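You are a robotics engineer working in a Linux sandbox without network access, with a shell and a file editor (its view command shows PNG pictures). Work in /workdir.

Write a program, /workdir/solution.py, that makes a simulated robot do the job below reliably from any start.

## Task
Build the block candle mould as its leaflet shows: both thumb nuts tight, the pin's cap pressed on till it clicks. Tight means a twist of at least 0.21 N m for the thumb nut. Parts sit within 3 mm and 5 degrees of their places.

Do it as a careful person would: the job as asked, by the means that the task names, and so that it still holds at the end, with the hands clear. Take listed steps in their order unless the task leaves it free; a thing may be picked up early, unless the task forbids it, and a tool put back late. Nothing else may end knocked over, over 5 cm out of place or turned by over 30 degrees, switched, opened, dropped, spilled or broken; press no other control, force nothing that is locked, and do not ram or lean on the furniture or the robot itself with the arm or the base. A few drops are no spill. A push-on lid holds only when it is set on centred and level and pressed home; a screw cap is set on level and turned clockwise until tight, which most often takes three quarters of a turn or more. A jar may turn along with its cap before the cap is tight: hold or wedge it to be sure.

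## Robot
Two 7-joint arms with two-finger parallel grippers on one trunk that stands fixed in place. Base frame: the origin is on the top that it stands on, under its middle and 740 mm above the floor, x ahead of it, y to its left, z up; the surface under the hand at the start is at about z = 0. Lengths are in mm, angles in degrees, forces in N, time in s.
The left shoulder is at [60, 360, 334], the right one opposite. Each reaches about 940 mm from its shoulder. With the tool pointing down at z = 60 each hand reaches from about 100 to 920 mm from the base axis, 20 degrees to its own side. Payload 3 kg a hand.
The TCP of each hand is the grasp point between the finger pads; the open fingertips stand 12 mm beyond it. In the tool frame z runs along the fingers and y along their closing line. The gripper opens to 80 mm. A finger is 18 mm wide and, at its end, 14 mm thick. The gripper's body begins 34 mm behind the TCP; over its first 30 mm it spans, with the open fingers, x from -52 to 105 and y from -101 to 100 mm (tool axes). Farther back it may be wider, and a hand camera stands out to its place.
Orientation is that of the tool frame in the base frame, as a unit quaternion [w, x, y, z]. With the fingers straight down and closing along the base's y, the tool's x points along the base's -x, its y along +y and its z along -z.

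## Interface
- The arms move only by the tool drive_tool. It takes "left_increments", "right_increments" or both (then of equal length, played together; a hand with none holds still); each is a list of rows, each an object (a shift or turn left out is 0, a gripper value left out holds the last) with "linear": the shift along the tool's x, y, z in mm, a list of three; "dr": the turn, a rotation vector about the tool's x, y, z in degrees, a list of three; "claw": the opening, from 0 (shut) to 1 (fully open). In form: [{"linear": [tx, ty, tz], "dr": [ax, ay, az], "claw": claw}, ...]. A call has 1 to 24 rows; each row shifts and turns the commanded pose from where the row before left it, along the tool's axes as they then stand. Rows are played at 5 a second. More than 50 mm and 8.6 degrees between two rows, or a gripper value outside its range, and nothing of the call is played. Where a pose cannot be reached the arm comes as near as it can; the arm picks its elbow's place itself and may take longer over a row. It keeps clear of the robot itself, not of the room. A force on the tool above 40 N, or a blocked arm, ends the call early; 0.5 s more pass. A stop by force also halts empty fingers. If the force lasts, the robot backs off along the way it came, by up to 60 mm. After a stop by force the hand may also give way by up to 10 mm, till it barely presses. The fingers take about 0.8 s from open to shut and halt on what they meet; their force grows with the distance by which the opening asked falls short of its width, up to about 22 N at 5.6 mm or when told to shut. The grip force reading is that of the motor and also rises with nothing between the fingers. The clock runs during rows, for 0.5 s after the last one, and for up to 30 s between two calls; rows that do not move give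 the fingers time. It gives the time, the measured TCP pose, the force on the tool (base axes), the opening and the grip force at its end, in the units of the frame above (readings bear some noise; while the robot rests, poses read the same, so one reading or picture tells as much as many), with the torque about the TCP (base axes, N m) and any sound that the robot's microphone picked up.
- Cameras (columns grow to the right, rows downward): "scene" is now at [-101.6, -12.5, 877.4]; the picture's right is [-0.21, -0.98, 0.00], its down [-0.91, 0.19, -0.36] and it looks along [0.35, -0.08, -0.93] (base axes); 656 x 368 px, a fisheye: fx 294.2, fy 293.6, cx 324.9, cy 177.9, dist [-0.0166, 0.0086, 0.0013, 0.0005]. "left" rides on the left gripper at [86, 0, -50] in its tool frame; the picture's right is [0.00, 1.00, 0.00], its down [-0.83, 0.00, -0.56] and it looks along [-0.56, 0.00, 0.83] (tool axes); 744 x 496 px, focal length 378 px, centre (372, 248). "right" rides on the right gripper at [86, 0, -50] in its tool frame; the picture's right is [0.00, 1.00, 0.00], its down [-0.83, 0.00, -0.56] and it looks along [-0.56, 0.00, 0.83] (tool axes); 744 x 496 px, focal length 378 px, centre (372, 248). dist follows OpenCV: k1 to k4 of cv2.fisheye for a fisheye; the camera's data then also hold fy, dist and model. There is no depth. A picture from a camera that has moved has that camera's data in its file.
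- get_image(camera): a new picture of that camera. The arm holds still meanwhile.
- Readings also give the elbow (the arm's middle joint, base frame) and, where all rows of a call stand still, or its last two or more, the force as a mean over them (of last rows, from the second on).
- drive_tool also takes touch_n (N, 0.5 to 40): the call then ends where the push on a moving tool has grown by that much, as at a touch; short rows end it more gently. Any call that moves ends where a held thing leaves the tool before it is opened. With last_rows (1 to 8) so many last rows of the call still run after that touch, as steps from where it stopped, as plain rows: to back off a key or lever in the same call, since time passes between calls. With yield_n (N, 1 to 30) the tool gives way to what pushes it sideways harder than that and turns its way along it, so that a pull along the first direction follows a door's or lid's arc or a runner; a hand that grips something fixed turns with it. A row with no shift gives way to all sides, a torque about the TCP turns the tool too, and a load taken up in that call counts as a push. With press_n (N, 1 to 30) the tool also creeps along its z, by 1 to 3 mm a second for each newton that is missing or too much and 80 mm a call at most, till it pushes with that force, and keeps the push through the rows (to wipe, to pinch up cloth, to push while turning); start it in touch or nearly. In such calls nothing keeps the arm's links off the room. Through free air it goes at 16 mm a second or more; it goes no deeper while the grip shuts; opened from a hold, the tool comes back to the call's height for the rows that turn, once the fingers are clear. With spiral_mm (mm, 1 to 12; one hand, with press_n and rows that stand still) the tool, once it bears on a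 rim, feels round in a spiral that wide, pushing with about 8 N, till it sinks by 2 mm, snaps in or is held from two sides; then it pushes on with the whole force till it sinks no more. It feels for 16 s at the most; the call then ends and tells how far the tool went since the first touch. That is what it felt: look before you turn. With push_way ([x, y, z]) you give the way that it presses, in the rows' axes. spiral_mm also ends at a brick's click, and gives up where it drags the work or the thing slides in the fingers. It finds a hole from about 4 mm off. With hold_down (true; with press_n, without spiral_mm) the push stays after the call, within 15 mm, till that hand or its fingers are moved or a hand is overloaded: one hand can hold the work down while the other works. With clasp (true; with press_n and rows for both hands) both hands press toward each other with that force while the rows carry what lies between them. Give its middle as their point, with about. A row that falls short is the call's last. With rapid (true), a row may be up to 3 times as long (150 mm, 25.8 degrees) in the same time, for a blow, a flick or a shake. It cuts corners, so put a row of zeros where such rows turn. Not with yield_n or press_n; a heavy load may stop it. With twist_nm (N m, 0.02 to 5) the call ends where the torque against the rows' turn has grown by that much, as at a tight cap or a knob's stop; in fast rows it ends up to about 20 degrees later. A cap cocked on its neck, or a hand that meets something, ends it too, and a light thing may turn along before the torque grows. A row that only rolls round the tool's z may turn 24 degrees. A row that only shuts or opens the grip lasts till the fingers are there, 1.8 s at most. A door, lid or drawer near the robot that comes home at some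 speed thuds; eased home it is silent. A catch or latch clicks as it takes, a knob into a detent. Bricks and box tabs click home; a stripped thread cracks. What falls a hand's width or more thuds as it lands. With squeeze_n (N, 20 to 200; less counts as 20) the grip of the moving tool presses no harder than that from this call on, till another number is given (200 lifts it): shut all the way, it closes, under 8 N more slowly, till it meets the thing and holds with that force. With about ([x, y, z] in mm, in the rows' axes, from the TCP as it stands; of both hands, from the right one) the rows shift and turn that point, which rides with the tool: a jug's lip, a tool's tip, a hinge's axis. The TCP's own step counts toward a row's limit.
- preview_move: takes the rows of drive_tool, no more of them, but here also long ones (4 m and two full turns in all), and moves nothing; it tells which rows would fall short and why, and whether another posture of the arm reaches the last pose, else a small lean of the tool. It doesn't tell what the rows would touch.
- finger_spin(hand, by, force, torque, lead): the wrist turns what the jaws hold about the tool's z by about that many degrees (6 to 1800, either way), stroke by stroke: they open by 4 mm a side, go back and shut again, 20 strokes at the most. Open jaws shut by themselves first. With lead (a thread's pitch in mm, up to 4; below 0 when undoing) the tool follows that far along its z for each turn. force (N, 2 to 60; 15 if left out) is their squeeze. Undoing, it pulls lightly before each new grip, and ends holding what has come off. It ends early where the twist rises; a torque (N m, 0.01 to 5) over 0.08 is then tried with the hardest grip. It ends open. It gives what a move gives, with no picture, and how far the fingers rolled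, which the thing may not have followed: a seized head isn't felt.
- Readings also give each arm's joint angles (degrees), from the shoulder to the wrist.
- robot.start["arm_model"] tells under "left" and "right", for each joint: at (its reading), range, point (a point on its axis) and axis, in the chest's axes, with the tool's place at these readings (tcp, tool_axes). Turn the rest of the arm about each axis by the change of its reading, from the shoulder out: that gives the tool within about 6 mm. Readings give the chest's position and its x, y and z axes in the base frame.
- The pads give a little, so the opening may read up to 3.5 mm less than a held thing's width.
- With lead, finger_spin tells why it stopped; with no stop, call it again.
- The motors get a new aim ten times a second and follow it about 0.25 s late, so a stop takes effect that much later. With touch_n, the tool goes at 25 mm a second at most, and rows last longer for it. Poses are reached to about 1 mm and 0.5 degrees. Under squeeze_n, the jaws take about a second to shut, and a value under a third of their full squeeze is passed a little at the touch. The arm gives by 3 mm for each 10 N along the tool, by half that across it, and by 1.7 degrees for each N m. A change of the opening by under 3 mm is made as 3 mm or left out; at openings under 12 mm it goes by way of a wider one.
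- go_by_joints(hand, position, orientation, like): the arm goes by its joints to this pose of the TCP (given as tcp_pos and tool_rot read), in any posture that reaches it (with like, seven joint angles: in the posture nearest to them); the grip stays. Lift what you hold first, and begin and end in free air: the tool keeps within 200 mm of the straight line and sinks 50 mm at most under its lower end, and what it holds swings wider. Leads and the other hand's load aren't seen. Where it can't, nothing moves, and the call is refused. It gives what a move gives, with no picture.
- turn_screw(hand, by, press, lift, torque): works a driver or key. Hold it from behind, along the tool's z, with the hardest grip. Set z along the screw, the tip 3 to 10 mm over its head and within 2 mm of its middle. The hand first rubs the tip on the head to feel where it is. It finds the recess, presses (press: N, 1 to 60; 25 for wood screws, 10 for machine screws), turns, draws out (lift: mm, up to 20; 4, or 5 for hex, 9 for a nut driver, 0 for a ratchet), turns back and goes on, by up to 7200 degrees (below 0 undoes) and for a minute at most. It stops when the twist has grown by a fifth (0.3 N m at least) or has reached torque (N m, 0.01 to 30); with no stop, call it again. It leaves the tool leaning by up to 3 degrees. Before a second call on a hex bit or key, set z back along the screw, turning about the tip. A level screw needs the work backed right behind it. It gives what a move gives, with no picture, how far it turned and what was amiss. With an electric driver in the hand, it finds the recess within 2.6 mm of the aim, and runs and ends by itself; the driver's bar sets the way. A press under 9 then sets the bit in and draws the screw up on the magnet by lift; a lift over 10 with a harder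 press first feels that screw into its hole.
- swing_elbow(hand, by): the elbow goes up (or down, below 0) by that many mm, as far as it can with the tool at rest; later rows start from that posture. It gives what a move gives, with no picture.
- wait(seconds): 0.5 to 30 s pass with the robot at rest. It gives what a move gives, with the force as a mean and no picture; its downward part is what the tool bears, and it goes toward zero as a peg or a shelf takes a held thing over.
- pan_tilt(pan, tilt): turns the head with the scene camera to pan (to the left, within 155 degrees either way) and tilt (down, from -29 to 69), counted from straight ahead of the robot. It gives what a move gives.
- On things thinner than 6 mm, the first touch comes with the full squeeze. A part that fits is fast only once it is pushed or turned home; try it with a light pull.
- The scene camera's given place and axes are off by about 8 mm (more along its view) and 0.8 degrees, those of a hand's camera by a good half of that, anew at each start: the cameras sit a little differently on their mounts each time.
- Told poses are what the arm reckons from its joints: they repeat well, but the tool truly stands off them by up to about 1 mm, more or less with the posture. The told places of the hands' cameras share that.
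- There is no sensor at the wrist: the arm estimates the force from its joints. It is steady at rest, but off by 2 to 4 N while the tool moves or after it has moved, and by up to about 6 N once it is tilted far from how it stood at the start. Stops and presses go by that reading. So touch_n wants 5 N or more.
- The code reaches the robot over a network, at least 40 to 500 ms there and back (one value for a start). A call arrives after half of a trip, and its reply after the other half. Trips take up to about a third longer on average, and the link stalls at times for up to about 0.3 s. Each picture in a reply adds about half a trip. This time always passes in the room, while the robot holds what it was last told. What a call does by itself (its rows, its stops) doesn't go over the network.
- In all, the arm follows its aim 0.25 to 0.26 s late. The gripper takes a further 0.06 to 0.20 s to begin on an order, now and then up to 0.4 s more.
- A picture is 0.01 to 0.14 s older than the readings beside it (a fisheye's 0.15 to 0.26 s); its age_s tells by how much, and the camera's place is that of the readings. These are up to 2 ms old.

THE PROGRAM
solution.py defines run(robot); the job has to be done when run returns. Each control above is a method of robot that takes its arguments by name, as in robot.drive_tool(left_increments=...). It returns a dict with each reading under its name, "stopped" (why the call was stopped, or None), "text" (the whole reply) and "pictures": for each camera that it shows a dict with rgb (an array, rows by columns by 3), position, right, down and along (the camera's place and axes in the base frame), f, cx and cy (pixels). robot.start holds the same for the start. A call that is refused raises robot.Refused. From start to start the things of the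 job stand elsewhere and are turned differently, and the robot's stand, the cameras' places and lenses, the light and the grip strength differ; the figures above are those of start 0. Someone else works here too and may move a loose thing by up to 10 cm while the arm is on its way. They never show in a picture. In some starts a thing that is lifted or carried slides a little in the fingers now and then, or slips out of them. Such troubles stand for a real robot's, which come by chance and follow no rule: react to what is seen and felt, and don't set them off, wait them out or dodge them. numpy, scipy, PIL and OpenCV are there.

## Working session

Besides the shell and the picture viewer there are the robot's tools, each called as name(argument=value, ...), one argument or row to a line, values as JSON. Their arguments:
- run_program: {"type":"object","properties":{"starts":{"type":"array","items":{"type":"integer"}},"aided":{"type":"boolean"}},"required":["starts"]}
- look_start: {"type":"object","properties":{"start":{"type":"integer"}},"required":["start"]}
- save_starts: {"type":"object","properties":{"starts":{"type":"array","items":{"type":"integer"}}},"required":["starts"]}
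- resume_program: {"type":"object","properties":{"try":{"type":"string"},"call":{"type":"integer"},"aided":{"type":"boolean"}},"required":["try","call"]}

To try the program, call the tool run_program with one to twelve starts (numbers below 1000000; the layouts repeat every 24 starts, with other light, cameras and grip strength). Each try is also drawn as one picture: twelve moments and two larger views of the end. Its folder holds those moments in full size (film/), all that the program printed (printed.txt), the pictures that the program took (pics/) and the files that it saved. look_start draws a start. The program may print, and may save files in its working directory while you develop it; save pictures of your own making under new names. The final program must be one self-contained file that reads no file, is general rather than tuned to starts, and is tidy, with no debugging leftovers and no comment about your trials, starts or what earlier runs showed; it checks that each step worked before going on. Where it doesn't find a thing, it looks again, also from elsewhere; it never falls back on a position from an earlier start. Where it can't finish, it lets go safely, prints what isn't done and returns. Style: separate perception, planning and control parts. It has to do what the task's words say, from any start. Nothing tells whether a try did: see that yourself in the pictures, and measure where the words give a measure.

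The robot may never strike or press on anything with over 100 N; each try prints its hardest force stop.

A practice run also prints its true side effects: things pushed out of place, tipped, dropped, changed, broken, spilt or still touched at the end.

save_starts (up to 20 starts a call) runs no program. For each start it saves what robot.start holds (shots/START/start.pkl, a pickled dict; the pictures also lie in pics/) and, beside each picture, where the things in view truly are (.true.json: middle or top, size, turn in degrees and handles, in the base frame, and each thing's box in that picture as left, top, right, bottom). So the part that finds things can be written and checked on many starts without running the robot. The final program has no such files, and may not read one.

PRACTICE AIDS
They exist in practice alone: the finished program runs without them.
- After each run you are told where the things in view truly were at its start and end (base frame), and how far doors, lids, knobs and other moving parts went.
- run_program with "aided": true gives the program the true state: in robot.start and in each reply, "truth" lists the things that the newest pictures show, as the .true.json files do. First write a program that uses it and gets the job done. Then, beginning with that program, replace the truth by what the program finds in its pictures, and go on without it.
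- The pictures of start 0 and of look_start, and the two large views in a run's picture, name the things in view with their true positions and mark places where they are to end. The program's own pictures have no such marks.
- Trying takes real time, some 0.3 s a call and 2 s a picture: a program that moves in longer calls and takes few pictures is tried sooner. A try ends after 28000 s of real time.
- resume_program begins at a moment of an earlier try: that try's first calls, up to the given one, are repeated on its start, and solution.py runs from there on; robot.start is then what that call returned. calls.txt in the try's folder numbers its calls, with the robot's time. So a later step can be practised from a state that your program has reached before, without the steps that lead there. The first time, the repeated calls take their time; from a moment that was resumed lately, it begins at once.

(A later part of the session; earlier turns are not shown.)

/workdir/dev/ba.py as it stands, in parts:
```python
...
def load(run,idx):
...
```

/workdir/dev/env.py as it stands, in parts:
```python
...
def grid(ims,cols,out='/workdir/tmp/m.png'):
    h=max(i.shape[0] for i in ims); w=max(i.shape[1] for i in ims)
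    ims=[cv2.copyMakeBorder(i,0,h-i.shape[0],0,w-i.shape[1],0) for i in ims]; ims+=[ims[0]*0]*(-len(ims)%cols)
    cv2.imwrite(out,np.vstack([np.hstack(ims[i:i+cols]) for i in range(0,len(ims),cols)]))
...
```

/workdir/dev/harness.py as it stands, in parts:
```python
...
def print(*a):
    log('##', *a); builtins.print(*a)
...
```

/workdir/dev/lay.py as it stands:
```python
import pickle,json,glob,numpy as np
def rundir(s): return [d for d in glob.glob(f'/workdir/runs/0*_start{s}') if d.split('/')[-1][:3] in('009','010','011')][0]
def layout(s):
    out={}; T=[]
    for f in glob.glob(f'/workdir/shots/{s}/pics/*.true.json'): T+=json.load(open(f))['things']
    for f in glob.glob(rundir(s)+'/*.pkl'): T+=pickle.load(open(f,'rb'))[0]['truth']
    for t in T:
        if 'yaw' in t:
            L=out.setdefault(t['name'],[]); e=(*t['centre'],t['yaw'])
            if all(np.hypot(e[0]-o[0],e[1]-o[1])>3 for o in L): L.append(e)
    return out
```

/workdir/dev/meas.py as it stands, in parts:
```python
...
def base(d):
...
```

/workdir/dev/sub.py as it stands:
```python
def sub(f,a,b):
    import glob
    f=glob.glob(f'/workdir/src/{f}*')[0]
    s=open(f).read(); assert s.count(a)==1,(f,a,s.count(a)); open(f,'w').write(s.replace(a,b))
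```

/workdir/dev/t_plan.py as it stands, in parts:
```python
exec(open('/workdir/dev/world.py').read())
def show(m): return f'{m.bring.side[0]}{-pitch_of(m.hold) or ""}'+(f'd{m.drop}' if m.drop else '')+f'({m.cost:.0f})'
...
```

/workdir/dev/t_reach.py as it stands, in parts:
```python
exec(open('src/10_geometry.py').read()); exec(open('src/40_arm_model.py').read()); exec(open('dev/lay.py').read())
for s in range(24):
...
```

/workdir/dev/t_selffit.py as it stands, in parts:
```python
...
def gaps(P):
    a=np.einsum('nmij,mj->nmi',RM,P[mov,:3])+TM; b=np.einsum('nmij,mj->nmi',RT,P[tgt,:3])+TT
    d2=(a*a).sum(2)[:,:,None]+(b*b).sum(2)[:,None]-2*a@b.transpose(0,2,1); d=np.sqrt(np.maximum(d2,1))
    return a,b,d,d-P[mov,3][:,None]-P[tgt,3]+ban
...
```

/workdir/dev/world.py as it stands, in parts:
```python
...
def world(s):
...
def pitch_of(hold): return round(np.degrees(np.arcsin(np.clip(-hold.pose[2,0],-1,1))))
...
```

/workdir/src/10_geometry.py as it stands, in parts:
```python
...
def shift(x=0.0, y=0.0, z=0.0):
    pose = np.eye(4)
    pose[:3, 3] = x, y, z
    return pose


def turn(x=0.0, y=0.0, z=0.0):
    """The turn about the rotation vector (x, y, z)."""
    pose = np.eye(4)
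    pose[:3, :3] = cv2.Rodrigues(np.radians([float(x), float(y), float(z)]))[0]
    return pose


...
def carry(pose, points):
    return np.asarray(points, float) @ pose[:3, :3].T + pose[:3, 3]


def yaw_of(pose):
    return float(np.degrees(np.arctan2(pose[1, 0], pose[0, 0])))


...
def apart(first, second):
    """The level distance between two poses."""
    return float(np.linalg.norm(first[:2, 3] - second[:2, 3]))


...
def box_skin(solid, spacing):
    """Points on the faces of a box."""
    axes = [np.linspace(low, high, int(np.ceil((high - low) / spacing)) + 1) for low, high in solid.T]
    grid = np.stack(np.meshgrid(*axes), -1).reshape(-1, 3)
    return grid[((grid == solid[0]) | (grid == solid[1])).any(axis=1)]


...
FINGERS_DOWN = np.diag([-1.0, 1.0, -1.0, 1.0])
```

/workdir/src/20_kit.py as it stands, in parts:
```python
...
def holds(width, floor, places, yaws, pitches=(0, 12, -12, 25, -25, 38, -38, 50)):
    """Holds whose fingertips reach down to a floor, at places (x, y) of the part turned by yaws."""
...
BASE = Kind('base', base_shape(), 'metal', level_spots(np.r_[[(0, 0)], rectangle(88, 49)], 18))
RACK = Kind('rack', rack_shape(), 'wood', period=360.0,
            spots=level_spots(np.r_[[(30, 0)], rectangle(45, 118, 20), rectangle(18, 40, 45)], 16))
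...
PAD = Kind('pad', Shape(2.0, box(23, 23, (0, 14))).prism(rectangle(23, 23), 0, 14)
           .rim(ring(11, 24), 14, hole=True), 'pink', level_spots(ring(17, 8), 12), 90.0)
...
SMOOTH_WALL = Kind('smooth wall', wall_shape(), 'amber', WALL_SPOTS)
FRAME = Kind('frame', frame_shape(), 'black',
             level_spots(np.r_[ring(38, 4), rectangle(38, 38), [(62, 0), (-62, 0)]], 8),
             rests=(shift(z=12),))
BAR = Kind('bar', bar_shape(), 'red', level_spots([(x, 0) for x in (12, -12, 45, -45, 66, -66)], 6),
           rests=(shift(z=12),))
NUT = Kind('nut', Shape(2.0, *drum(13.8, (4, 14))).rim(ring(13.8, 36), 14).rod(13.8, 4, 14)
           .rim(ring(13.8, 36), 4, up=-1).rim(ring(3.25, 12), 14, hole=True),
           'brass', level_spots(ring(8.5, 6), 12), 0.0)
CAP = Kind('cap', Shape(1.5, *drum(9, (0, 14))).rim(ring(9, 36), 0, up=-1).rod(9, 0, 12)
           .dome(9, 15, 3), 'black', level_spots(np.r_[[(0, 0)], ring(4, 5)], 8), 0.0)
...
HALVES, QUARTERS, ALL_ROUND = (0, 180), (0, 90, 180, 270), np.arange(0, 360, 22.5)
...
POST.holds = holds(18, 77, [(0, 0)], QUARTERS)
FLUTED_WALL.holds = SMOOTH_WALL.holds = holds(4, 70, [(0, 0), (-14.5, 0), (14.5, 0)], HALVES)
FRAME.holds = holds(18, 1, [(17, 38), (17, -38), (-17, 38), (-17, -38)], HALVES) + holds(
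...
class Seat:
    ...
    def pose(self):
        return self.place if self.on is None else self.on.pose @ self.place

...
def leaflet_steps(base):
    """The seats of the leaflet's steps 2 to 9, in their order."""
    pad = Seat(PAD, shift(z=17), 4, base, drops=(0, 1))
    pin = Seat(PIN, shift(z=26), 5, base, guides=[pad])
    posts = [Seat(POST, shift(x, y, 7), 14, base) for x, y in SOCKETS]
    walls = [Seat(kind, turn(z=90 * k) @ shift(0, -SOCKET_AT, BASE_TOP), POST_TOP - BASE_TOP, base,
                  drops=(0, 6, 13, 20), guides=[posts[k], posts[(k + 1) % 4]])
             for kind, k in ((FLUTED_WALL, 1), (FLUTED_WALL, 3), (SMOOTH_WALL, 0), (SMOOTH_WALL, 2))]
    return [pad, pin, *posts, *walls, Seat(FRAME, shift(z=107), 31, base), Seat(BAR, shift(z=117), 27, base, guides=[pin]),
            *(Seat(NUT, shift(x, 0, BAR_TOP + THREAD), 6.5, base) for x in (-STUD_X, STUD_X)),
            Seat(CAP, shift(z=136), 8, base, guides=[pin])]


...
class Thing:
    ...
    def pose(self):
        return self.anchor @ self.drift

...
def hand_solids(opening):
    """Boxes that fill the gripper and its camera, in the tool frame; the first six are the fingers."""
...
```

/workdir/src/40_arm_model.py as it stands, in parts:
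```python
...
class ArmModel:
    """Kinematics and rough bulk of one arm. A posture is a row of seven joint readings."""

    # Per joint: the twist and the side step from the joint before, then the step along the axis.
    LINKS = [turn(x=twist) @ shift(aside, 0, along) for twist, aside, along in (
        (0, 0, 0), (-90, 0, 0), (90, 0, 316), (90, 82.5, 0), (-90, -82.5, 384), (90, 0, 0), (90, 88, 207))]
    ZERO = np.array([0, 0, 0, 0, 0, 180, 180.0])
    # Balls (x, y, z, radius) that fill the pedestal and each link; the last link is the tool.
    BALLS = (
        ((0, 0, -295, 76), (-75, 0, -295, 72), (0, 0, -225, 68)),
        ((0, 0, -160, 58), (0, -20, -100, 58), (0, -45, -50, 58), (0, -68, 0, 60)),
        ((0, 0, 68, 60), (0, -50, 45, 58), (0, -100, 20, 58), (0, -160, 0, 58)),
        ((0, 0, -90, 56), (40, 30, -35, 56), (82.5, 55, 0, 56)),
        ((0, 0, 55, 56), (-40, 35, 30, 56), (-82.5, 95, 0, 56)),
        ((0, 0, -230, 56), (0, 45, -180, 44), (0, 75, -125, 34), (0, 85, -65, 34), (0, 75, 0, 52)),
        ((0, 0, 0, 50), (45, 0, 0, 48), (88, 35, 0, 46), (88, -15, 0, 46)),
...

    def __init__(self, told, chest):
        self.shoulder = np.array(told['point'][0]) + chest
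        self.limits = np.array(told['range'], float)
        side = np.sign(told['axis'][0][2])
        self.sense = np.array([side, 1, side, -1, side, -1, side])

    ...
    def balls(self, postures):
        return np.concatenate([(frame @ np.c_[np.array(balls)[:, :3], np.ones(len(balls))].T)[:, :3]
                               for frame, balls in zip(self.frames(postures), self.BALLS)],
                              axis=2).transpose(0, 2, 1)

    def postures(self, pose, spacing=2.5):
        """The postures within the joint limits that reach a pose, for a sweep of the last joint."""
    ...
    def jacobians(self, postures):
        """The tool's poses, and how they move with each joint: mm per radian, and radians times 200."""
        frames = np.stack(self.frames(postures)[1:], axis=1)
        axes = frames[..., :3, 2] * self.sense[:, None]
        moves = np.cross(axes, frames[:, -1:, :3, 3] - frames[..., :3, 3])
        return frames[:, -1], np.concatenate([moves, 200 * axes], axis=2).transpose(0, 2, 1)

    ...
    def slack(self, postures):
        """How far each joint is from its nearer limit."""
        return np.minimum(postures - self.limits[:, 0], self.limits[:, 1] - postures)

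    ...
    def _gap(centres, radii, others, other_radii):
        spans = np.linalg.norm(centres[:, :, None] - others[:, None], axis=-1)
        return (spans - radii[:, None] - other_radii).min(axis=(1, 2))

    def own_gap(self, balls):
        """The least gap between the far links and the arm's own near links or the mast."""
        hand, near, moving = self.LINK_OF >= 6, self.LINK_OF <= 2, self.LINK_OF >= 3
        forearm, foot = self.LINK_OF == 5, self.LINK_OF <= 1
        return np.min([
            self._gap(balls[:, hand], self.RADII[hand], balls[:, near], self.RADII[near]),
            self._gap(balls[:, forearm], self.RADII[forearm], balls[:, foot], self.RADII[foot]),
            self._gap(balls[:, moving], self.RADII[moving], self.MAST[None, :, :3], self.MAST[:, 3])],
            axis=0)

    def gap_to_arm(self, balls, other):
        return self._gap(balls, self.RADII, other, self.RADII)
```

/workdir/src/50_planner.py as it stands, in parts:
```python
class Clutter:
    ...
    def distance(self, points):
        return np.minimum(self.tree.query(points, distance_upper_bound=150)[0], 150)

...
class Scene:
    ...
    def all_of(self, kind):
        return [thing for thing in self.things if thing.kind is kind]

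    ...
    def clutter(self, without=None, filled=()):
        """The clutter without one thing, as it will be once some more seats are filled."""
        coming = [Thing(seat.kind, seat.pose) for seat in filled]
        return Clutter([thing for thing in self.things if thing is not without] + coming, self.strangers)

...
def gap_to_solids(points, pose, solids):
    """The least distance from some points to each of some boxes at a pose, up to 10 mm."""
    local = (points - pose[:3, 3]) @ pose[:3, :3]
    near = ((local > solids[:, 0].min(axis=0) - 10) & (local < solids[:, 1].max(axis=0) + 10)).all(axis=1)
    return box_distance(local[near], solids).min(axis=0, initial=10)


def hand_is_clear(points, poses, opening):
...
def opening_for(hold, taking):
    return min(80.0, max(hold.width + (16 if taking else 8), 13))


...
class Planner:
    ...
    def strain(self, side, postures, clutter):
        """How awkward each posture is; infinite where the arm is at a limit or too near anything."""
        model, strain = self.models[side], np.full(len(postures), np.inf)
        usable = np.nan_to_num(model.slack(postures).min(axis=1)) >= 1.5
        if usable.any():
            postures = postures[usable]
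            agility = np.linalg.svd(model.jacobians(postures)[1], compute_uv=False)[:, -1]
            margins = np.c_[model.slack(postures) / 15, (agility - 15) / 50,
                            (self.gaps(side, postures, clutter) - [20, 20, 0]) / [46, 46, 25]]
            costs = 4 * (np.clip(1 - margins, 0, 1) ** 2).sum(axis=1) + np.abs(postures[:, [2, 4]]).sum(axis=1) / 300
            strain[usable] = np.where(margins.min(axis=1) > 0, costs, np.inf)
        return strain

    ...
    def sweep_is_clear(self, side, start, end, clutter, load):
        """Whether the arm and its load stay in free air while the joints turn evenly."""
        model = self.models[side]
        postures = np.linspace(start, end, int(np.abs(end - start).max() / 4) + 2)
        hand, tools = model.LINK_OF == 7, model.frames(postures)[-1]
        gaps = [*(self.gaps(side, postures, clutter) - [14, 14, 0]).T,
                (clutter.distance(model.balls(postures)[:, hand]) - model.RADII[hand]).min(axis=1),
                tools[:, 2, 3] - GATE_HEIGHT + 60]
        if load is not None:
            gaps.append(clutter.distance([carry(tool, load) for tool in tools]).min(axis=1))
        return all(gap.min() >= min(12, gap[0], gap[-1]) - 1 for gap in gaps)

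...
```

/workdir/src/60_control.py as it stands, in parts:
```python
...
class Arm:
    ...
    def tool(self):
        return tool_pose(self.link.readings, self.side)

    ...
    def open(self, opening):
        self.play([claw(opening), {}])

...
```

```bash
cd /workdir; export OMP_NUM_THREADS=1; cp -r src tmp/src_before_balls; python3 - <<'P'
exec(open('dev/sub.py').read())
s=open('src/40_arm_model.py').read()
a=s.index("    # Balls (x, y, z, radius)"); b=s.index("    def __init__(self, told")
s=s[:a]+'''    # Balls (x, y, z, radius) around the pedestal and each link, with the berth that the robot gives itself.
    # The last link is the tool.
    BALLS = (
        ((7, 11, -294, 87), (-76, -5, -287, 85), (5, 4, -227, 94), (61, -15, -330, 59)),
        ((1, -2, -161, 63), (-6, -25, -119, 65), (-11, -30, -25, 60), (0, -68, 0, 64)),
        ((-2, -21, 82, 63), (-4, -41, 47, 68), (1, -102, 23, 63), (3, -160, -2, 61)),
        ((0, 0, -95, 60), (42, 35, -42, 64), (83, 55, 0, 62)),
        ((0, 0, 55, 58), (-40, 35, 30, 58), (-83, 95, 0, 58)),
        ((0, 0, -230, 56), (0, 45, -180, 44), (0, 75, -125, 36), (0, 85, -65, 38), (0, 75, 0, 52)),
        ((-8, 2, 6, 42), (31, 20, 11, 43), (85, 30, 2, 54), (88, -8, 3, 53), (75, 52, -2, 52)),
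        ((-12, 4, -142, 43), (18, 5, -145, 46), (-12, 73, -112, 33), (93, 3, -67, 26), (57, -3, -89, 17),
         (-31, -1, -49, 32), (-21, 2, -83, 40), (2, -72, -98, 39), (14, 91, -83, 18),
         *((0, y, -52, 31) for y in (-82, 82)), *((0, y, z, 28) for y in (-41, 0, 41) for z in (-54, -89)),
         (0, -49, 9, 18), (0, 49, 9, 18)),
    )
    LINK_OF = np.concatenate([[k] * len(balls) for k, balls in enumerate(BALLS)])
    RADII = np.array([ball[3] for balls in BALLS for ball in balls], float)
    MAST = np.array([(-29, -10, 26, 53), (16, 11, 32, 30), (16, -11, 32, 30), (1, 0, 76, 28), (-24, -9, 84, 35),
                     *((-17 - 0.17 * z, 0, 130 + z, 22) for z in range(0, 480, 30)),
                     *((-95, 0, z, 34) for z in range(610, 800, 45)), (-130, 0, 880, 97)], float)

'''+s[b:]
a=s.index("    def own_gap"); b=s.index("    def gap_to_arm")
s=s[:a]+'''    def own_gap(self, balls):
        """The least gap between the far links and the arm's own near links or the mast."""
        far, near = np.arange(len(self.RADII)) >= np.argmax(self.LINK_OF == 5) + 2, self.LINK_OF <= 2
        moving = self.LINK_OF >= 3
        return np.minimum(self._gap(balls[:, far], self.RADII[far], balls[:, near], self.RADII[near]),
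                          self._gap(balls[:, moving], self.RADII[moving], self.MAST[None, :, :3], self.MAST[:, 3]))

'''+s[b:]
open('src/40_arm_model.py','w').write(s)
sub('50','[20, 20, 0]) / [46, 46, 25]','[3, 8, 0]) / [36, 40, 25]')
sub('50','*(self.gaps(side, postures, clutter) - [14, 14, 0]).T','*self.gaps(side, postures, clutter).T')
P
cat > dev/t_selfeval.py <<'P'
exec(open('/workdir/dev/env.py').read())
S,st=pickle.load(open('/workdir/tmp/self.pkl','rb'))
M={h:ArmModel(st['arm_model'][h],np.array(st['chest position'])) for h in('left','right')}
H=[];Fr=[];Hm=[]
for s in S:
    ch=s['chain']; hit=s['hit'] and 'meet' in s['hit']; n=min(s['n'],len(ch))
    if n<2: continue
    m=M[s['side']]; o=M['left' if s['side']=='right' else 'right']; b=m.balls(ch[:n]); g=np.minimum(m.own_gap(b),m.gap_to_arm(b,o.balls(s['other'])))
    if hit: H.append(g[-1]); Hm.append(g.min())
    else: Fr.append(g.min())
print('hit',len(H),np.percentile(H,[1,5,10,25,50,75,90,95,99]).round()); print('hit min',np.percentile(Hm,[1,5,10,25,50,75,90,95,99]).round()); print('free',len(Fr),np.percentile(Fr,[1,5,10,25,50]).round())
m=M['right']; print(m.own_gap(m.balls([[-38,79,84,161,-79,105,26.],[75,-77,-87,163,-84,110,-186],[96,-63,-95,161,-80,110,-174],[0,30,0,165,0,30,0]])))
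P
python3 dev/t_selfeval.py
```

```text
hit 979 [-41. -25. -16.  -8.  -2.   1.   4.   9.  40.]
hit min [-47. -25. -16.  -8.  -3.   1.   4.   9.  39.]
free 312 [-47. -38. -33. -17.  -5.]
[  3.51   5.14  16.63 -13.93]
```

```bash
cd /workdir; export OMP_NUM_THREADS=1; python3 - <<'P'
exec(open('dev/sub.py').read())
sub('20',"FLUTED_WALL.holds = SMOOTH_WALL.holds = holds(4, 70, [(0, 0), (-14.5, 0), (14.5, 0)], HALVES)","FLUTED_WALL.holds = SMOOTH_WALL.holds = holds(61, 71, [(0, 0)], (90, 270))")
sub('20',"drops=(0, 6, 13, 20), guides","drops=(17,), guides")
P
(timeout 560 python3 dev/t_plan.py 4 18 15 0 1 2 3 5 6 7 8 9 > tmp/p1.txt 2>&1 &) ; timeout 560 python3 dev/t_plan.py 21 12 20 22 10 11 13 14 16 17 19 23 > tmp/p2.txt 2>&1; sleep 5; cat tmp/p1.txt tmp/p2.txt
```

```text
 4 early nut:NONE pa:r30(3) pi:r12(2) po:l(3) po:NONE po:r(2) po:r(2) fl:r25d17(5) fl:ld17(4) sm:ld17(6) sm:r38d17(5) fr:r(2) ba:r-25(4) nu:r25(3)+l0(0) nu:NONE+r25(0) ca:r12(3)+r-20(1) 275
18 early nut:NONE early nut:r46(9) pa:r30(4) pi:r(1) po:r12(3) po:r(1) po:r(1) po:l(2) fl:rd17(1) fl:r12d17(3) sm:rd17(2) sm:rd17(3) fr:r(1) ba:r(2) nu:r25(3)+l0(0) nu:NONE+r0(0) ca:r(1)+r0(1) 241
21 pa:r46(14)>r30(4) pi:r12(2) po:r(1) po:l(2) po:r25(4) po:r(1) fl:ld17(4) fl:r12d17(2) sm:ld17(4) sm:r25d17(4) fr:r(1) ba:r(2) nu:r(1)+r0(0) nu:r38(4)+l0(2) ca:r-25(2)+r20(0) 90
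12 pa:NONE pi:r(1) po:r(1) po:r(1) po:l(2) po:l(3) fl:rd17(2) fl:rd17(2) sm:rd17(2) sm:ld17(3) fr:r(1) ba:r(2) nu:r25(3)+r0(1) nu:l(3)+r12(0) ca:r(2)+r0(1) 125
20 pa:r30(4) pi:r-25(3) po:r12(3) po:l(3) po:r25(4) po:r12(2) fl:NONE fl:r25d17(3) sm:ld17(4) sm:r-38d17(5) fr:r(2) ba:r-12(3) nu:r(1)+r0(1) nu:r38(5)+r38(3) ca:r-25(3)+r20(1) 56
22 pa:r30(3) pi:r(1) po:r(1) po:r(1) po:r12(2) po:l(2) fl:rd17(1) fl:r12d17(3) sm:rd17(1) sm:r12d17(3) fr:r(1) ba:r(2) nu:l(2)+l0(0) nu:l-12(5)+r0(0) ca:r(2)+r0(1) 45
10 pa:NONE pi:r(2) po:r(2) po:l(4) po:r(2) po:r(1) fl:r12d17(3) fl:rd17(2) sm:ld17(3) sm:r-25d17(3) fr:r(1) ba:r(2) nu:r(0)+r0(0) nu:r12(3)+r-25(1) ca:r25(3)+r-20(0) 110
11 early nut:l-12(8) pa:r30(4) pi:r(1) po:r(1) po:l(2) po:r(1) po:r(1) fl:rd17(2) fl:rd17(1) sm:r12d17(2) sm:rd17(1) fr:r(1) ba:r(2) nu:r(0)+r0(0) nu:l(4)+l0(0) ca:r(1)+r0(1) 44
```

```bash
cd /workdir; export OMP_NUM_THREADS=1; cat > dev/t_map.py <<'P'
exec(open('/workdir/dev/world.py').read())
ims=[]
for s in map(int,sys.argv[1:]):
    S,P=world(s); im=np.full((430,620,3),255,np.uint8); k=0.55
    px=lambda p:(int((330-p[1])*k),int((620-p[0])*k))
    for t in S.things:
        for so in t.kind.shape.solids:
            c=carry(t.pose,box_skin(so,999)); cv2.polylines(im,[cv2.convexHull(np.array([px(p) for p in c]))],True,{'pad':(255,0,255),'nut':(0,140,255),'cap':(0,0,0),'base':(255,0,0)}.get(t.kind.name,(90,90,90)),1)
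    cv2.circle(im,px((60,-360)),int(90*k),(0,0,255),1); cv2.circle(im,px((60,360)),int(90*k),(0,0,255),1); cv2.circle(im,px((-29,-10)),int(53*k),(0,0,255),1)
    cv2.putText(im,str(s),(5,20),0,0.7,(0,0,0),2); ims.append(im)
    print(s,[(t.kind.name,t.pose[:2,3].round().astype(int).tolist(),round(apart(t.pose,shift(60,-360)))) for t in S.things if t.kind in(BASE,PAD,NUT,CAP,FRAME,BAR,RACK)])
grid(ims,3)
P
python3 dev/t_map.py 4 18 12 10 20 15
```

```text
4 [('base', [322, -411], 267), ('frame', [402, -636], 439), ('bar', [315, -646], 383), ('pad', [451, -461], 404), ('nut', [128, -591], 241), ('nut', [185, -351], 125), ('cap', [123, -667], 313), ('rack', [282, -206], 270)]
18 [('base', [255, -106], 320), ('frame', [405, -340], 346), ('bar', [318, -326], 260), ('pad', [417, -164], 407), ('nut', [169, -251], 154), ('nut', [209, -375], 150), ('cap', [440, -68], 479), ('rack', [239, 121], 514)]
12 [('base', [387, -308], 331), ('frame', [408, -535], 390), ('bar', [322, -517], 305), ('pad', [181, -353], 121), ('nut', [207, -232], 195), ('nut', [143, -565], 221), ('cap', [241, -553], 265), ('rack', [260, -83], 342)]
10 [('base', [364, -397], 306), ('frame', [301, -641], 370), ('bar', [213, -641], 320), ('pad', [178, -341], 120), ('nut', [450, -581], 448), ('nut', [73, -658], 298), ('cap', [133, -564], 217), ('rack', [350, -197], 333)]
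20 [('base', [308, -413], 254), ('frame', [440, -628], 465), ('bar', [352, -631], 398), ('pad', [134, -567], 220), ('nut', [472, -444], 420), ('nut', [74, -685], 325), ('cap', [253, -536], 261), ('rack', [259, -182], 267)]
15 [('base', [326, -393], 268), ('frame', [434, -653], 475), ('bar', [346, -650], 407), ('pad', [166, -415], 119), ('nut', [201, -658], 330), ('nut', [129, -709], 356), ('cap', [136, -631], 281), ('rack', [336, -174], 334)]
```

View /workdir/tmp/m.png

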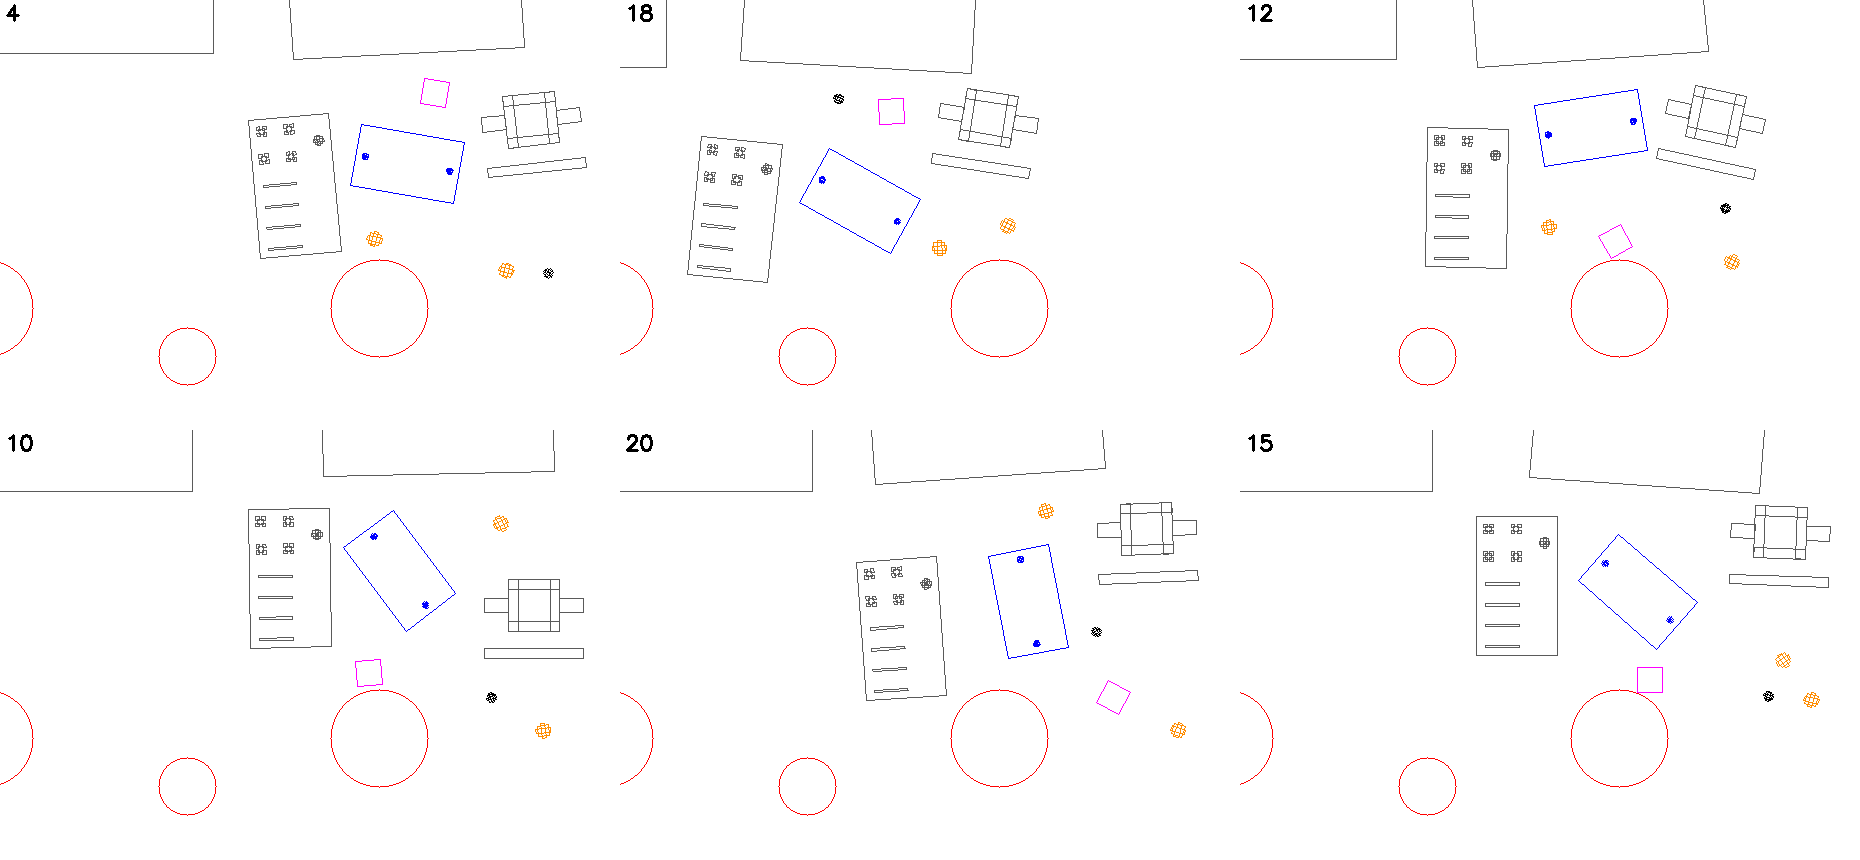

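```bash
cd /workdir; export OMP_NUM_THREADS=1; cat > dev/t_why.py <<'P'
exec(open('/workdir/dev/world.py').read())
def why(S,P,th,pose,hs,taking=True,filled=(),top=6):
    cl=S.clutter(th,filled); near=cl.near(pose,300); out=[]
    for side in('right','left'):
        m=P.models[side]
        for h in hs:
            w=pose@h.pose
            if not hand_is_clear(near,[w],opening_for(h,taking)): continue
            q=m.postures(w)
            if not len(q): continue
            g=P.gaps(side,q,cl); sl=m.slack(q).min(axis=1); ag=np.linalg.svd(m.jacobians(q)[1],compute_uv=False)[:,-1]
            sc=np.c_[g-[3,8,0],sl-1.5,ag-15].min(axis=1); i=sc.argmax()
            out.append((sc[i],side,round(yaw_of(w@FINGERS_DOWN)),-pitch_of(h),h.pose[:2,3].round(),g[i].round(),sl[i].round(),ag[i].round(),q[i].round()))
    for side in('right','left'):
        for o in sorted([o for o in out if o[1]==side],key=lambda o:-o[0])[:top]: print('  ',round(o[0],1),*o[1:])
if __name__=='__main__':
  for s,k,i in((4,NUT,1),(18,NUT,0),(18,NUT,1),(12,PAD,0),(10,PAD,0),(15,PAD,0)):
    S,P=world(s); th=S.all_of(k)[i]; print(s,k.name,th.pose[:2,3].round(),round(yaw_of(th.pose))); why(S,P,th,th.pose,k.holds,top=3)
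P
python3 dev/t_why.py; grep -n "MOVE\|gripped" runs/034_start36/log.txt | head -24 | tail -6
```

```text
4 nut [ 185. -351.] -14
   -20.4 right -149 -12 [0. 0.] [-17. 462.  60.] 7.0 32.0 [-157.  -22.  153.  166. -140.   -5.  -74.]
   -22.6 right -172 -12 [0. 0.] [-20. 443.  24.] 7.0 25.0 [  4.  22.  21. 167. 132.  -6.  64.]
   -24.4 right 166 -12 [0. 0.] [-21. 448.  73.] 1.0 14.0 [ -14.   19.  -13.  173. -114.   -2.  -79.]
   -25.4 left -149 -12 [0. 0.] [ 78. -17.  58.] 44.0 84.0 [ 75.  55.   4.  84.  13.  38. -82.]
   -27.6 left -172 -12 [0. 0.] [-20. -20.  75.] 22.0 79.0 [ -76.  -65.  142.   76.   56.   59. -122.]
   -29.4 left 166 -12 [0. 0.] [168. -21.  45.] 31.0 70.0 [  51.   68.   39.   72.  -31.   57. -104.]
18 nut [ 169. -251.] 92
   -9.2 right -156 0 [0. 0.] [ -6. 421.  62.] 7.0 35.0 [  26.   18.    5.  166. -157.    4.  -16.]
   -24.0 right -156 12 [0. 0.] [-21. 425.  76.] 0.0 49.0 [  21.   12.   15.  174. -162.   18.   -6.]
   -25.9 right 92 0 [0. 0.] [-23. 438.  62.] 7.0 35.0 [  26.   18.    5.  166. -157.    4.   96.]
   -14.2 left -156 0 [0. 0.] [146.  -6.  45.] 17.0 90.0 [-133.  -49. -147.  106.  -43.   38.  -49.]
   -30.9 left 92 0 [0. 0.] [189. -23.  46.] 42.0 93.0 [  36.   57.   47.  105.  -58.   46. -154.]
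   -31.2 left 2 0 [0. 0.] [143. -23.  39.] 4.0 91.0 [-120.  -44. -160.  108.  -26.   32.   98.]
18 nut [ 209. -375.] -28
   11.9 right -6 46 [4. 2.] [ 15. 517.  81.] 14.0 109.0 [-92.  53.  60. 160. -59.  72.  44.]
   9.0 right 17 46 [6. 6.] [ 12. 522.  79.] 15.0 108.0 [-83.  57.  62. 159. -66.  82.  38.]
   5.2 right 17 46 [3. 3.] [  8. 365.  59.] 9.0 88.0 [-115.  -29.  135.  165.   26.   46.  -29.]
   4.0 left 17 46 [6. 6.] [67. 12. 63.] 28.0 61.0 [ 81.  71. -23.  59.  72.  76.  54.]
   0.2 left 17 46 [3. 3.] [25.  8. 27.] 6.0 66.0 [101.  93. -73.  60. 122. 100.  56.]
   -2.9 left -163 -12 [0. 0.] [166.   5.  80.] 30.0 68.0 [ 52.  69.  37.  69. -29.  52. -76.]
12 pad [ 181. -353.] 30
   3.8 right -150 -24 [23. -0.] [  7. 357.  33.] 7.0 66.0 [-127.  -39.  136.  156. -134.  -26.  -66.]
   -0.2 right 30 46 [23.  0.] [  3. 413.   8.] 7.0 96.0 [ 49.  19. -25. 167.   3.  41. -12.]
   -0.3 right 30 50 [15.  0.] [  4. 375.  -0.] 8.0 89.0 [-112.  -25.  142.  166.   16.   46.  -22.]
   -1.2 left -150 -24 [23. -0.] [66.  7. 61.] 45.0 83.0 [  80.   54.   -6.   85.   43.   42. -106.]
   -4.4 left 30 50 [15.  0.] [190.   4.  -1.] 13.0 82.0 [-131.  -61. -151.   85.   40.   41.   61.]
   -5.2 left 30 46 [23.  0.] [168.   3.   7.] 40.0 82.0 [54. 59. 22. 86. 43. 42. 61.]
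10 pad [ 178. -341.] -86
   1.1 right -176 -24 [ 0. 23.] [  4. 410.  18.] 6.0 64.0 [  35.   37.  -37.  155. -134.  -27.  -52.]
   -1.5 right 4 46 [ 0. 23.] [  1. 444.  22.] 8.0 119.0 [ 10.  17.  -3. 166.   5.  43.  -2.]
   -6.7 right -176 -24 [ 0. 15.] [ -4. 419.  17.] 8.0 63.0 [  32.   35.  -34.  156. -137.  -25.  -49.]
   -3.9 left -176 -24 [ 0. 23.] [208.   4.  44.] 26.0 74.0 [-136.  -69. -138.   76.  -21.   53.  -96.]
   -6.5 left 4 46 [ 0. 23.] [166.   1.   6.] 30.0 59.0 [53. 69. 25. 65. 21. 67. 58.]
   -11.7 left -176 -24 [ 0. 15.] [ 6. -4. 65.] 35.0 77.0 [  97.   64.  -33.   74.   60.   67. -132.]
15 pad [ 166. -415.] 0
   -21.3 right 180 -15 [15. -0.] [-18. 466.  22.] 6.0 22.0 [ 151.  -24. -149.  168.  116.  -13.   66.]
   -24.0 right 180 0 [15. -0.] [-21. 443.  36.] 4.0 36.0 [  2.  16.  -9. 170. 157.   7.  16.]
   -36.0 right 180 -15 [0. 0.] [-33. 444.  43.] 1.0 15.0 [  10.   24.  -49.  173. -108.   -9. -112.]
   -26.3 left 180 -15 [15. -0.] [ 75. -18.  40.] 8.0 22.0 [-112.  -79. -156.   39.  -10.   67. -102.]
   -29.0 left 180 0 [15. -0.] [ -2. -21.  74.] 24.0 39.0 [  95.   75.  -28.   49.   31.   62. -109.]
   -41.0 left 180 -15 [0. 0.] [118. -33.  48.] 12.0 28.0 [ 58.  87.  57.  41. -46.  71. -92.]
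223:MOVE pad right at [23.    0.   16.81] lean 46 drop 0 cost 17.9 to [ 500. -600.    0.] None
244:  gripped 43.8
268:MOVE pad right at [15.    0.   20.39] lean 30 drop 0 cost 3.1 to [ 388.01 -308.59   17.  ] base
285:  gripped 43.7
328:MOVE pin right at [  0.   0. 110.] lean 0 drop 0 cost 1.2 to [ 387.93 -308.59   25.31] base
348:  gripped 3.9
```

```bash
cd /workdir; export OMP_NUM_THREADS=1; cat > dev/t_opt.py <<'P'
exec(open('/workdir/dev/world.py').read())
rng=np.random.default_rng(0)
def score(P,cl,near,side,w,op):
    so=hand_solids(op); need=np.where(np.arange(len(so))<6,0.8,4.0)
    low=w[2,3]+(so*w[2,:3]).min(axis=1).sum(axis=1)
    c=min((low-need).min(),(gap_to_solids(near,w,so)-need).min())
    if c<0: return -100+c,None
    m=P.models[side]; q=m.postures(w,5)
    if not len(q): return -100,None
    g=P.gaps(side,q,cl); sl=m.slack(q).min(axis=1); ag=np.linalg.svd(m.jacobians(q)[1],compute_uv=False)[:,-1]
    sc=np.c_[g-[3,8,0],2*(sl-1.5),ag-15].min(axis=1); i=sc.argmax(); return sc[i],(g[i].round(),q[i].round())
def opt(S,P,th,side,mode):
    cl=S.clutter(th); near=cl.near(th.pose,250); near=near[near[:,2]<160]; W=46 if th.kind is PAD else 27.5; R=23 if th.kind is PAD else 8
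    def pose(v):
        yaw,pitch,roll,dx,dy,skew=v
        if th.kind is PAD: yaw=round(yaw/90)*90+skew
        T=th.pose@turn(z=yaw)@shift(dx,dy)@FINGERS_DOWN@turn(y=pitch)@turn(x=roll)
        op=min(80,W+8+2*abs(dy)+(abs(skew)*0.7 if th.kind is PAD else 0)); so=hand_solids(op)[:6]
        low=(T[2,3]+(so*T[2,:3]).min(axis=1).sum(axis=1)).min()
        return shift(z=(2 if mode!='hi' else 6)-low)@T,op
    lim=np.array([180,60,0 if mode in('plain','hi','side') else 8,R,0 if mode in('plain','hi') else (72-W)/2,0 if mode in('plain','hi') else 15.])
    V=rng.uniform(-1,1,(500,6))*lim; sc=np.array([score(P,cl,near,side,*pose(v))[0] for v in V])
    for it in range(5):
        o=np.argsort(-sc)[:12]; V,sc=V[o],sc[o]; N=np.clip(np.repeat(V,8,0)+rng.normal(0,1,(96,6))*lim*[0.05,0.1,0.3,0.2,0.2,0.3]*0.8**it,-lim-[99,0,0,0,0,0],lim+[99,0,0,0,0,0])
        V=np.r_[V,N]; sc=np.r_[sc,[score(P,cl,near,side,*pose(v))[0] for v in N]]
    v=V[sc.argmax()]; print('  ',side,mode,sc.max().round(1),v.round(),*(score(P,cl,near,side,*pose(v))[1] or ()),flush=True)
C=((4,NUT,1),(18,NUT,0),(15,PAD,0),(12,PAD,0),(10,PAD,0))
for s,k,i in C[int(sys.argv[1])::2]:
    S,P=world(s); th=S.all_of(k)[i]; print(s,k.name,th.pose[:2,3].round(),round(yaw_of(th.pose)))
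    for side in('right','left'):
        for mode in('plain','hi','side'): opt(S,P,th,side,mode)
P
(timeout 570 python3 dev/t_opt.py 0 > tmp/p1.txt 2>&1 &) ; timeout 570 python3 dev/t_opt.py 1 > tmp/p2.txt 2>&1; sleep 45; cat tmp/p1.txt tmp/p2.txt
```

```text
4 nut [ 185. -351.] -14
   right plain -11.0 [-130.  -16.    0.   -8.    0.    0.] [ -8. 437.  49.] [-11.  29.  44. 172.  97. -21.  81.]
   right hi -1.2 [43. 51. -0.  8. -0.  0.] [  2. 417.   1.] [ 43.  20. -21. 166.  -0.  45.  -9.]
   right side -2.9 [-141.  -13.    0.   -8.   22.   12.] [  0. 452.  61.] [  30.   24.  -43.  169. -114.   -9. -104.]
   left plain -15.6 [-124.  -17.    0.   -7.    0.    0.] [179.  -8.  33.] [ 50.  60.  32.  89. -21.  32. -54.]
   left hi -12.1 [42. 50.  0.  2.  0.  0.] [145.  -4.   1.] [59. 59. 16. 82. 52. 48. 56.]
   left side -7.7 [-142.  -15.    0.   -8.   22.    6.] [182.   0.  33.] [-131.  -68. -141.   75.  -30.   47.  -69.]
15 pad [ 166. -415.] 0
   right plain -12.1 [-170.   -4.    0.  -23.    0.    0.] [ -9. 443.  35.] [  0.  19.  -4. 167. 150.   2.  26.]
   right hi -11.9 [173.  -4.   0. -23.   0.   0.] [ -9. 444.  48.] [  7.  17.  -6. 169. 141.   3.  41.]
   right side -4.4 [171. -15.   0. -23.  -9. -10.] [ -1. 445.  30.] [  -5.   27.  -20.  158. -156.  -12.  -39.]
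   left plain -17.1 [135.  -4.   0. -23.   0.   0.] [16. -9. 57.] [  89.   76.  -20.   45.   26.   63. -109.]
   left hi -16.9 [173.  -4.   0. -23.   0.   0.] [17. -9. 59.] [  89.   75.  -19.   46.   26.   63. -109.]
   left side -10.9 [-214.  -13.    0.  -23.   -7.   -9.] [38. -3. 37.] [  84.   84.  -21.   29.   34.   75. -119.]
10 pad [ 178. -341.] -86
   right plain 1.4 [-61. -21.   0. -23.   0.   0.] [  4. 411.  30.] [  37.   35.  -40.  158. -128.  -25.  -59.]
   right hi 1.6 [-122.  -23.    0.  -23.    0.    0.] [  5. 445.  13.] [  18.   31.  -17.  152. -158.  -22.  -24.]
   right side 3.2 [-85. -24.   0. -23.  -5.   5.] [  6. 461.  14.] [ 158.  -38. -140.  155.  133.  -28.   56.]
   left plain -3.6 [-128.  -21.    0.  -23.    0.    0.] [19.  4. 67.] [  93.   62.  -27.   75.   52.   62. -129.]
   left hi -3.4 [-98. -23.   0. -23.   0.   0.] [58.  5. 65.] [  82.   58.  -10.   76.   38.   57. -124.]
   left side 0.3 [-122.  -25.    0.  -23.    7.   13.] [82.  8. 48.] [  75.   56.   -1.   81.   36.   49. -114.]
18 nut [ 169. -251.] 92
   right plain 17.3 [108. -18.   0.  -8.   0.   0.] [ 20. 362.  31.] [  57.   31.  -33.  159. -126.  -22.  -49.]
   right hi 16.4 [108. -18.   0.  -8.   0.   0.] [ 19. 383.  34.] [  44.   28.  -16.  155. -148.  -19.  -24.]
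   right side 16.9 [106. -16.   0.  -8.  -1.  -8.] [ 20. 390.  33.] [  40.   27.  -14.  156. -147.  -16.  -24.]
   left plain 12.0 [108. -18.   0.  -8.   0.   0.] [126.  20.  34.] [  66.   42.   12.  110.   21.   29. -104.]
   left hi 10.7 [108. -20.   0.  -5.   0.   0.] [94. 19. 36.] [  76.   41.    1.  108.   36.   33. -114.]
   left side 13.8 [103. -15.   0.  -8.  -6.  11.] [154.  22.  36.] [ 55.  44.  22. 111.   0.  29. -94.]
12 pad [ 181. -353.] 30
   right plain 4.8 [-159.  -25.    0.  -23.    0.    0.] [  8. 383.  22.] [  40.   35.  -27.  151. -158.  -23.  -39.]
   right hi 5.5 [-159.  -27.    0.  -23.    0.    0.] [  8. 370.  27.] [  45.   37.  -33.  151. -153.  -26.  -44.]
   right side 7.1 [170. -22.   0. -23.  11.   0.] [ 10. 443.  18.] [  8.  31.  13. 153. 150. -21.  21.]
   left plain -0.3 [-162.  -25.    0.  -23.    0.    0.] [235.   8.   5.] [ 38.  67.  45.  87. -26.  37. -69.]
   left hi 0.4 [147. -27.   0. -23.   0.   0.] [129.   8.  40.] [ 63.  54.  15.  88.  25.  36. -99.]
   left side 0.2 [168. -21.   0. -23.   8.   3.] [181.   8.  27.] [ 50.  60.  31.  86.  -9.  34. -74.]
```

```bash
cd /workdir; export OMP_NUM_THREADS=1; cat > dev/t_opt2.py <<'P'
src=open('/workdir/dev/t_opt.py').read(); exec(src[:src.index('C=((4')])
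s,k,i=((4,NUT,1),(15,PAD,0))[int(sys.argv[1])]
S,P=world(s); th=S.all_of(k)[i]; base=S.all_of(BASE)[0]; p0=base.place.copy()
for d in((900,0),(45,0),(32,-32),(0,-45),(32,32)):
    base.place=shift(*d)@p0; print(s,d,'gap to others',round(S.clutter(base).distance(carry(base.pose,BASE.shape.skin)).min()))
    opt(S,P,th,'right','plain'); opt(S,P,th,'right','hi')
P
(timeout 570 python3 dev/t_opt2.py 0 > tmp/p1.txt 2>&1 &) ; timeout 570 python3 dev/t_opt2.py 1 > tmp/p2.txt 2>&1; sleep 10; cat tmp/p1.txt tmp/p2.txt
```

```text
4 (900, 0) gap to others 150
   right plain -3.8 [-161.  -25.    0.   -8.    0.    0.] [ -1. 455.  86.] [-163.  -34.  163.  151. -161.  -23.  -24.]
   right hi 1.2 [31. 51.  0.  8.  0.  0.] [  4. 386.  15.] [ 57.  24. -35. 164.  19.  49. -19.]
4 (45, 0) gap to others 12
   right plain -4.7 [-149.  -24.    0.   -8.    0.    0.] [ -2. 396.  27.] [  39.   36.  -37.  155. -140.  -24.  -54.]
   right hi -0.6 [33. 51.  0.  7.  0.  0.] [  3. 253.  -1.] [-85. -49. 124. 161.  51.  67. -44.]
4 (32, -32) gap to others 0
   right plain -4.6 [-149.  -24.    0.   -8.    0.    0.] [ -2. 397.   7.] [  39.   36.  -37.  155. -140.  -24.  -54.]
   right hi 0.7 [32. 51.  0.  8.  0.  0.] [  4. 483.  11.] [ 129.  -31. -134.  163.  -42.   59.   26.]
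4 (0, -45) gap to others 5
   right plain -4.1 [215. -25.   0.  -8.   0.   0.] [ -1. 392.   7.] [  39.   36.  -34.  154. -146.  -24.  -49.]
   right hi -2.2 [32. 50.  0.  6.  0.  0.] [  1. 460.  14.] [-31.  23.  32. 165. -29.  51.  16.]
4 (32, 32) gap to others 1
   right plain -6.8 [20. 47.  0.  8.  0.  0.] [ -4. 357.  -5.] [-111.  -30.  134.  165.   39.   52.  -29.]
   right hi -5.3 [20. 48.  0.  7.  0.  0.] [ -2. 400.  -4.] [-127.  -23.  143.  166.   25.   48.  -19.]
15 (900, 0) gap to others 150
   right plain -12.1 [178.  -4.   0. -23.   0.   0.] [ -9. 441.  86.] [ 32.  19. -22. 173. 129.  10.  61.]
   right hi -11.9 [-157.   -4.    0.  -23.    0.    0.] [ -9. 446.  86.] [ 16.  17. -11. 171. 134.   5.  51.]
15 (45, 0) gap to others 38
   right plain -12.1 [-167.   -4.    0.  -23.    0.    0.] [ -9. 450.  50.] [ 26.  19. -18. 172. 132.   8.  56.]
   right hi -11.9 [-167.   -4.    0.  -23.    0.    0.] [ -9. 452.  59.] [ 29.  17. -19. 173. 128.   8.  61.]
15 (32, -32) gap to others 26
   right plain -12.1 [-187.   -4.    0.  -23.    0.    0.] [ -9. 453.  70.] [-154.  -19.  162.  172.  132.    8.   56.]
   right hi -11.9 [-156.   -4.    0.  -23.    0.    0.] [ -9. 473.  86.] [ -45.   16.    1.  171. -135.    5.  -89.]
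15 (0, -45) gap to others 35
   right plain -12.1 [-183.   -4.    0.  -23.    0.    0.] [ -9. 445.  46.] [ 15.  18. -11. 170. 138.   6.  46.]
   right hi -11.9 [197.  -4.   0. -23.   0.   0.] [ -9. 444.  42.] [ -6.  18.  -2. 166. 157.   0.  16.]
15 (32, 32) gap to others 6
   right plain -19.6 [ 63. -18.   0. -23.   0.   0.] [-17. 504.  86.] [ -66.   26.   -8.  166. -126.  -11.  -39.]
   right hi -19.4 [ 85. -20.   0. -23.   0.   0.] [-16. 518.  86.] [-90.  31.  42. 161. 145. -13.  76.]
```

```bash
cd /workdir; export OMP_NUM_THREADS=1; cat > tmp/t.py <<'P'
exec(open('/workdir/dev/t_why.py').read().split("if __name__")[0])
S,P=world(15); th=S.all_of(PAD)[0]; base=S.all_of(BASE)[0]; p0=base.place.copy()
for d in ((0,0),(900,0)):
  base.place=shift(*d)@p0
  cl=S.clutter(th); near=cl.near(th.pose,250)
  for h in PAD.holds:
    if h.rough and h.pose[0,3]>20:
        w=th.pose@h.pose; so=hand_solids(62); m=P.models['right']; q=m.postures(w)
        print(d,-pitch_of(h),w[:3,3].round(),gap_to_solids(near,w,so).round(),(w[2,3]+(so*w[2,:3]).min(axis=1).sum(axis=1)).round(),len(q),P.gaps('right',q,cl).max(axis=0).round() if len(q) else '')
print(m.limits)
P
python3 tmp/t.py
```

```text
(0, 0) -24 [ 189. -415.   17.] [ 10.  10.  10.  10.  10.  10.  10.  10. -10.  10. -11.] [ 2. 21. 32.  2. 21. 32. 39. 60.  6. 36. 90.] 68 [-12. 483.  20.]
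(0, 0) 46 [ 189. -415.   17.] [ 10.  10.  10.  10.  10.  10.  -6. -10.  10.  10. -14.] [  2.  16.  25.   2.  16.  25.  25.   6. 100.  78.  54.] 83 [-15. 529.  17.]
(900, 0) -24 [ 189. -415.   17.] [10. 10. 10. 10. 10. 10. 10. 10. 10. 10. 10.] [ 2. 21. 32.  2. 21. 32. 39. 60.  6. 36. 90.] 68 [-12. 483.  86.]
(900, 0) 46 [ 189. -415.   17.] [10. 10. 10. 10. 10. 10. 10. 10. 10. 10. 10.] [  2.  16.  25.   2.  16.  25.  25.   6. 100.  78.  54.] 83 [-15. 529.  86.]
[[-164.  164.]
 [ -99.   99.]
 [-164.  164.]
 [   6.  174.]
 [-164.  164.]
 [ -33.  179.]
 [-209.  119.]]
```

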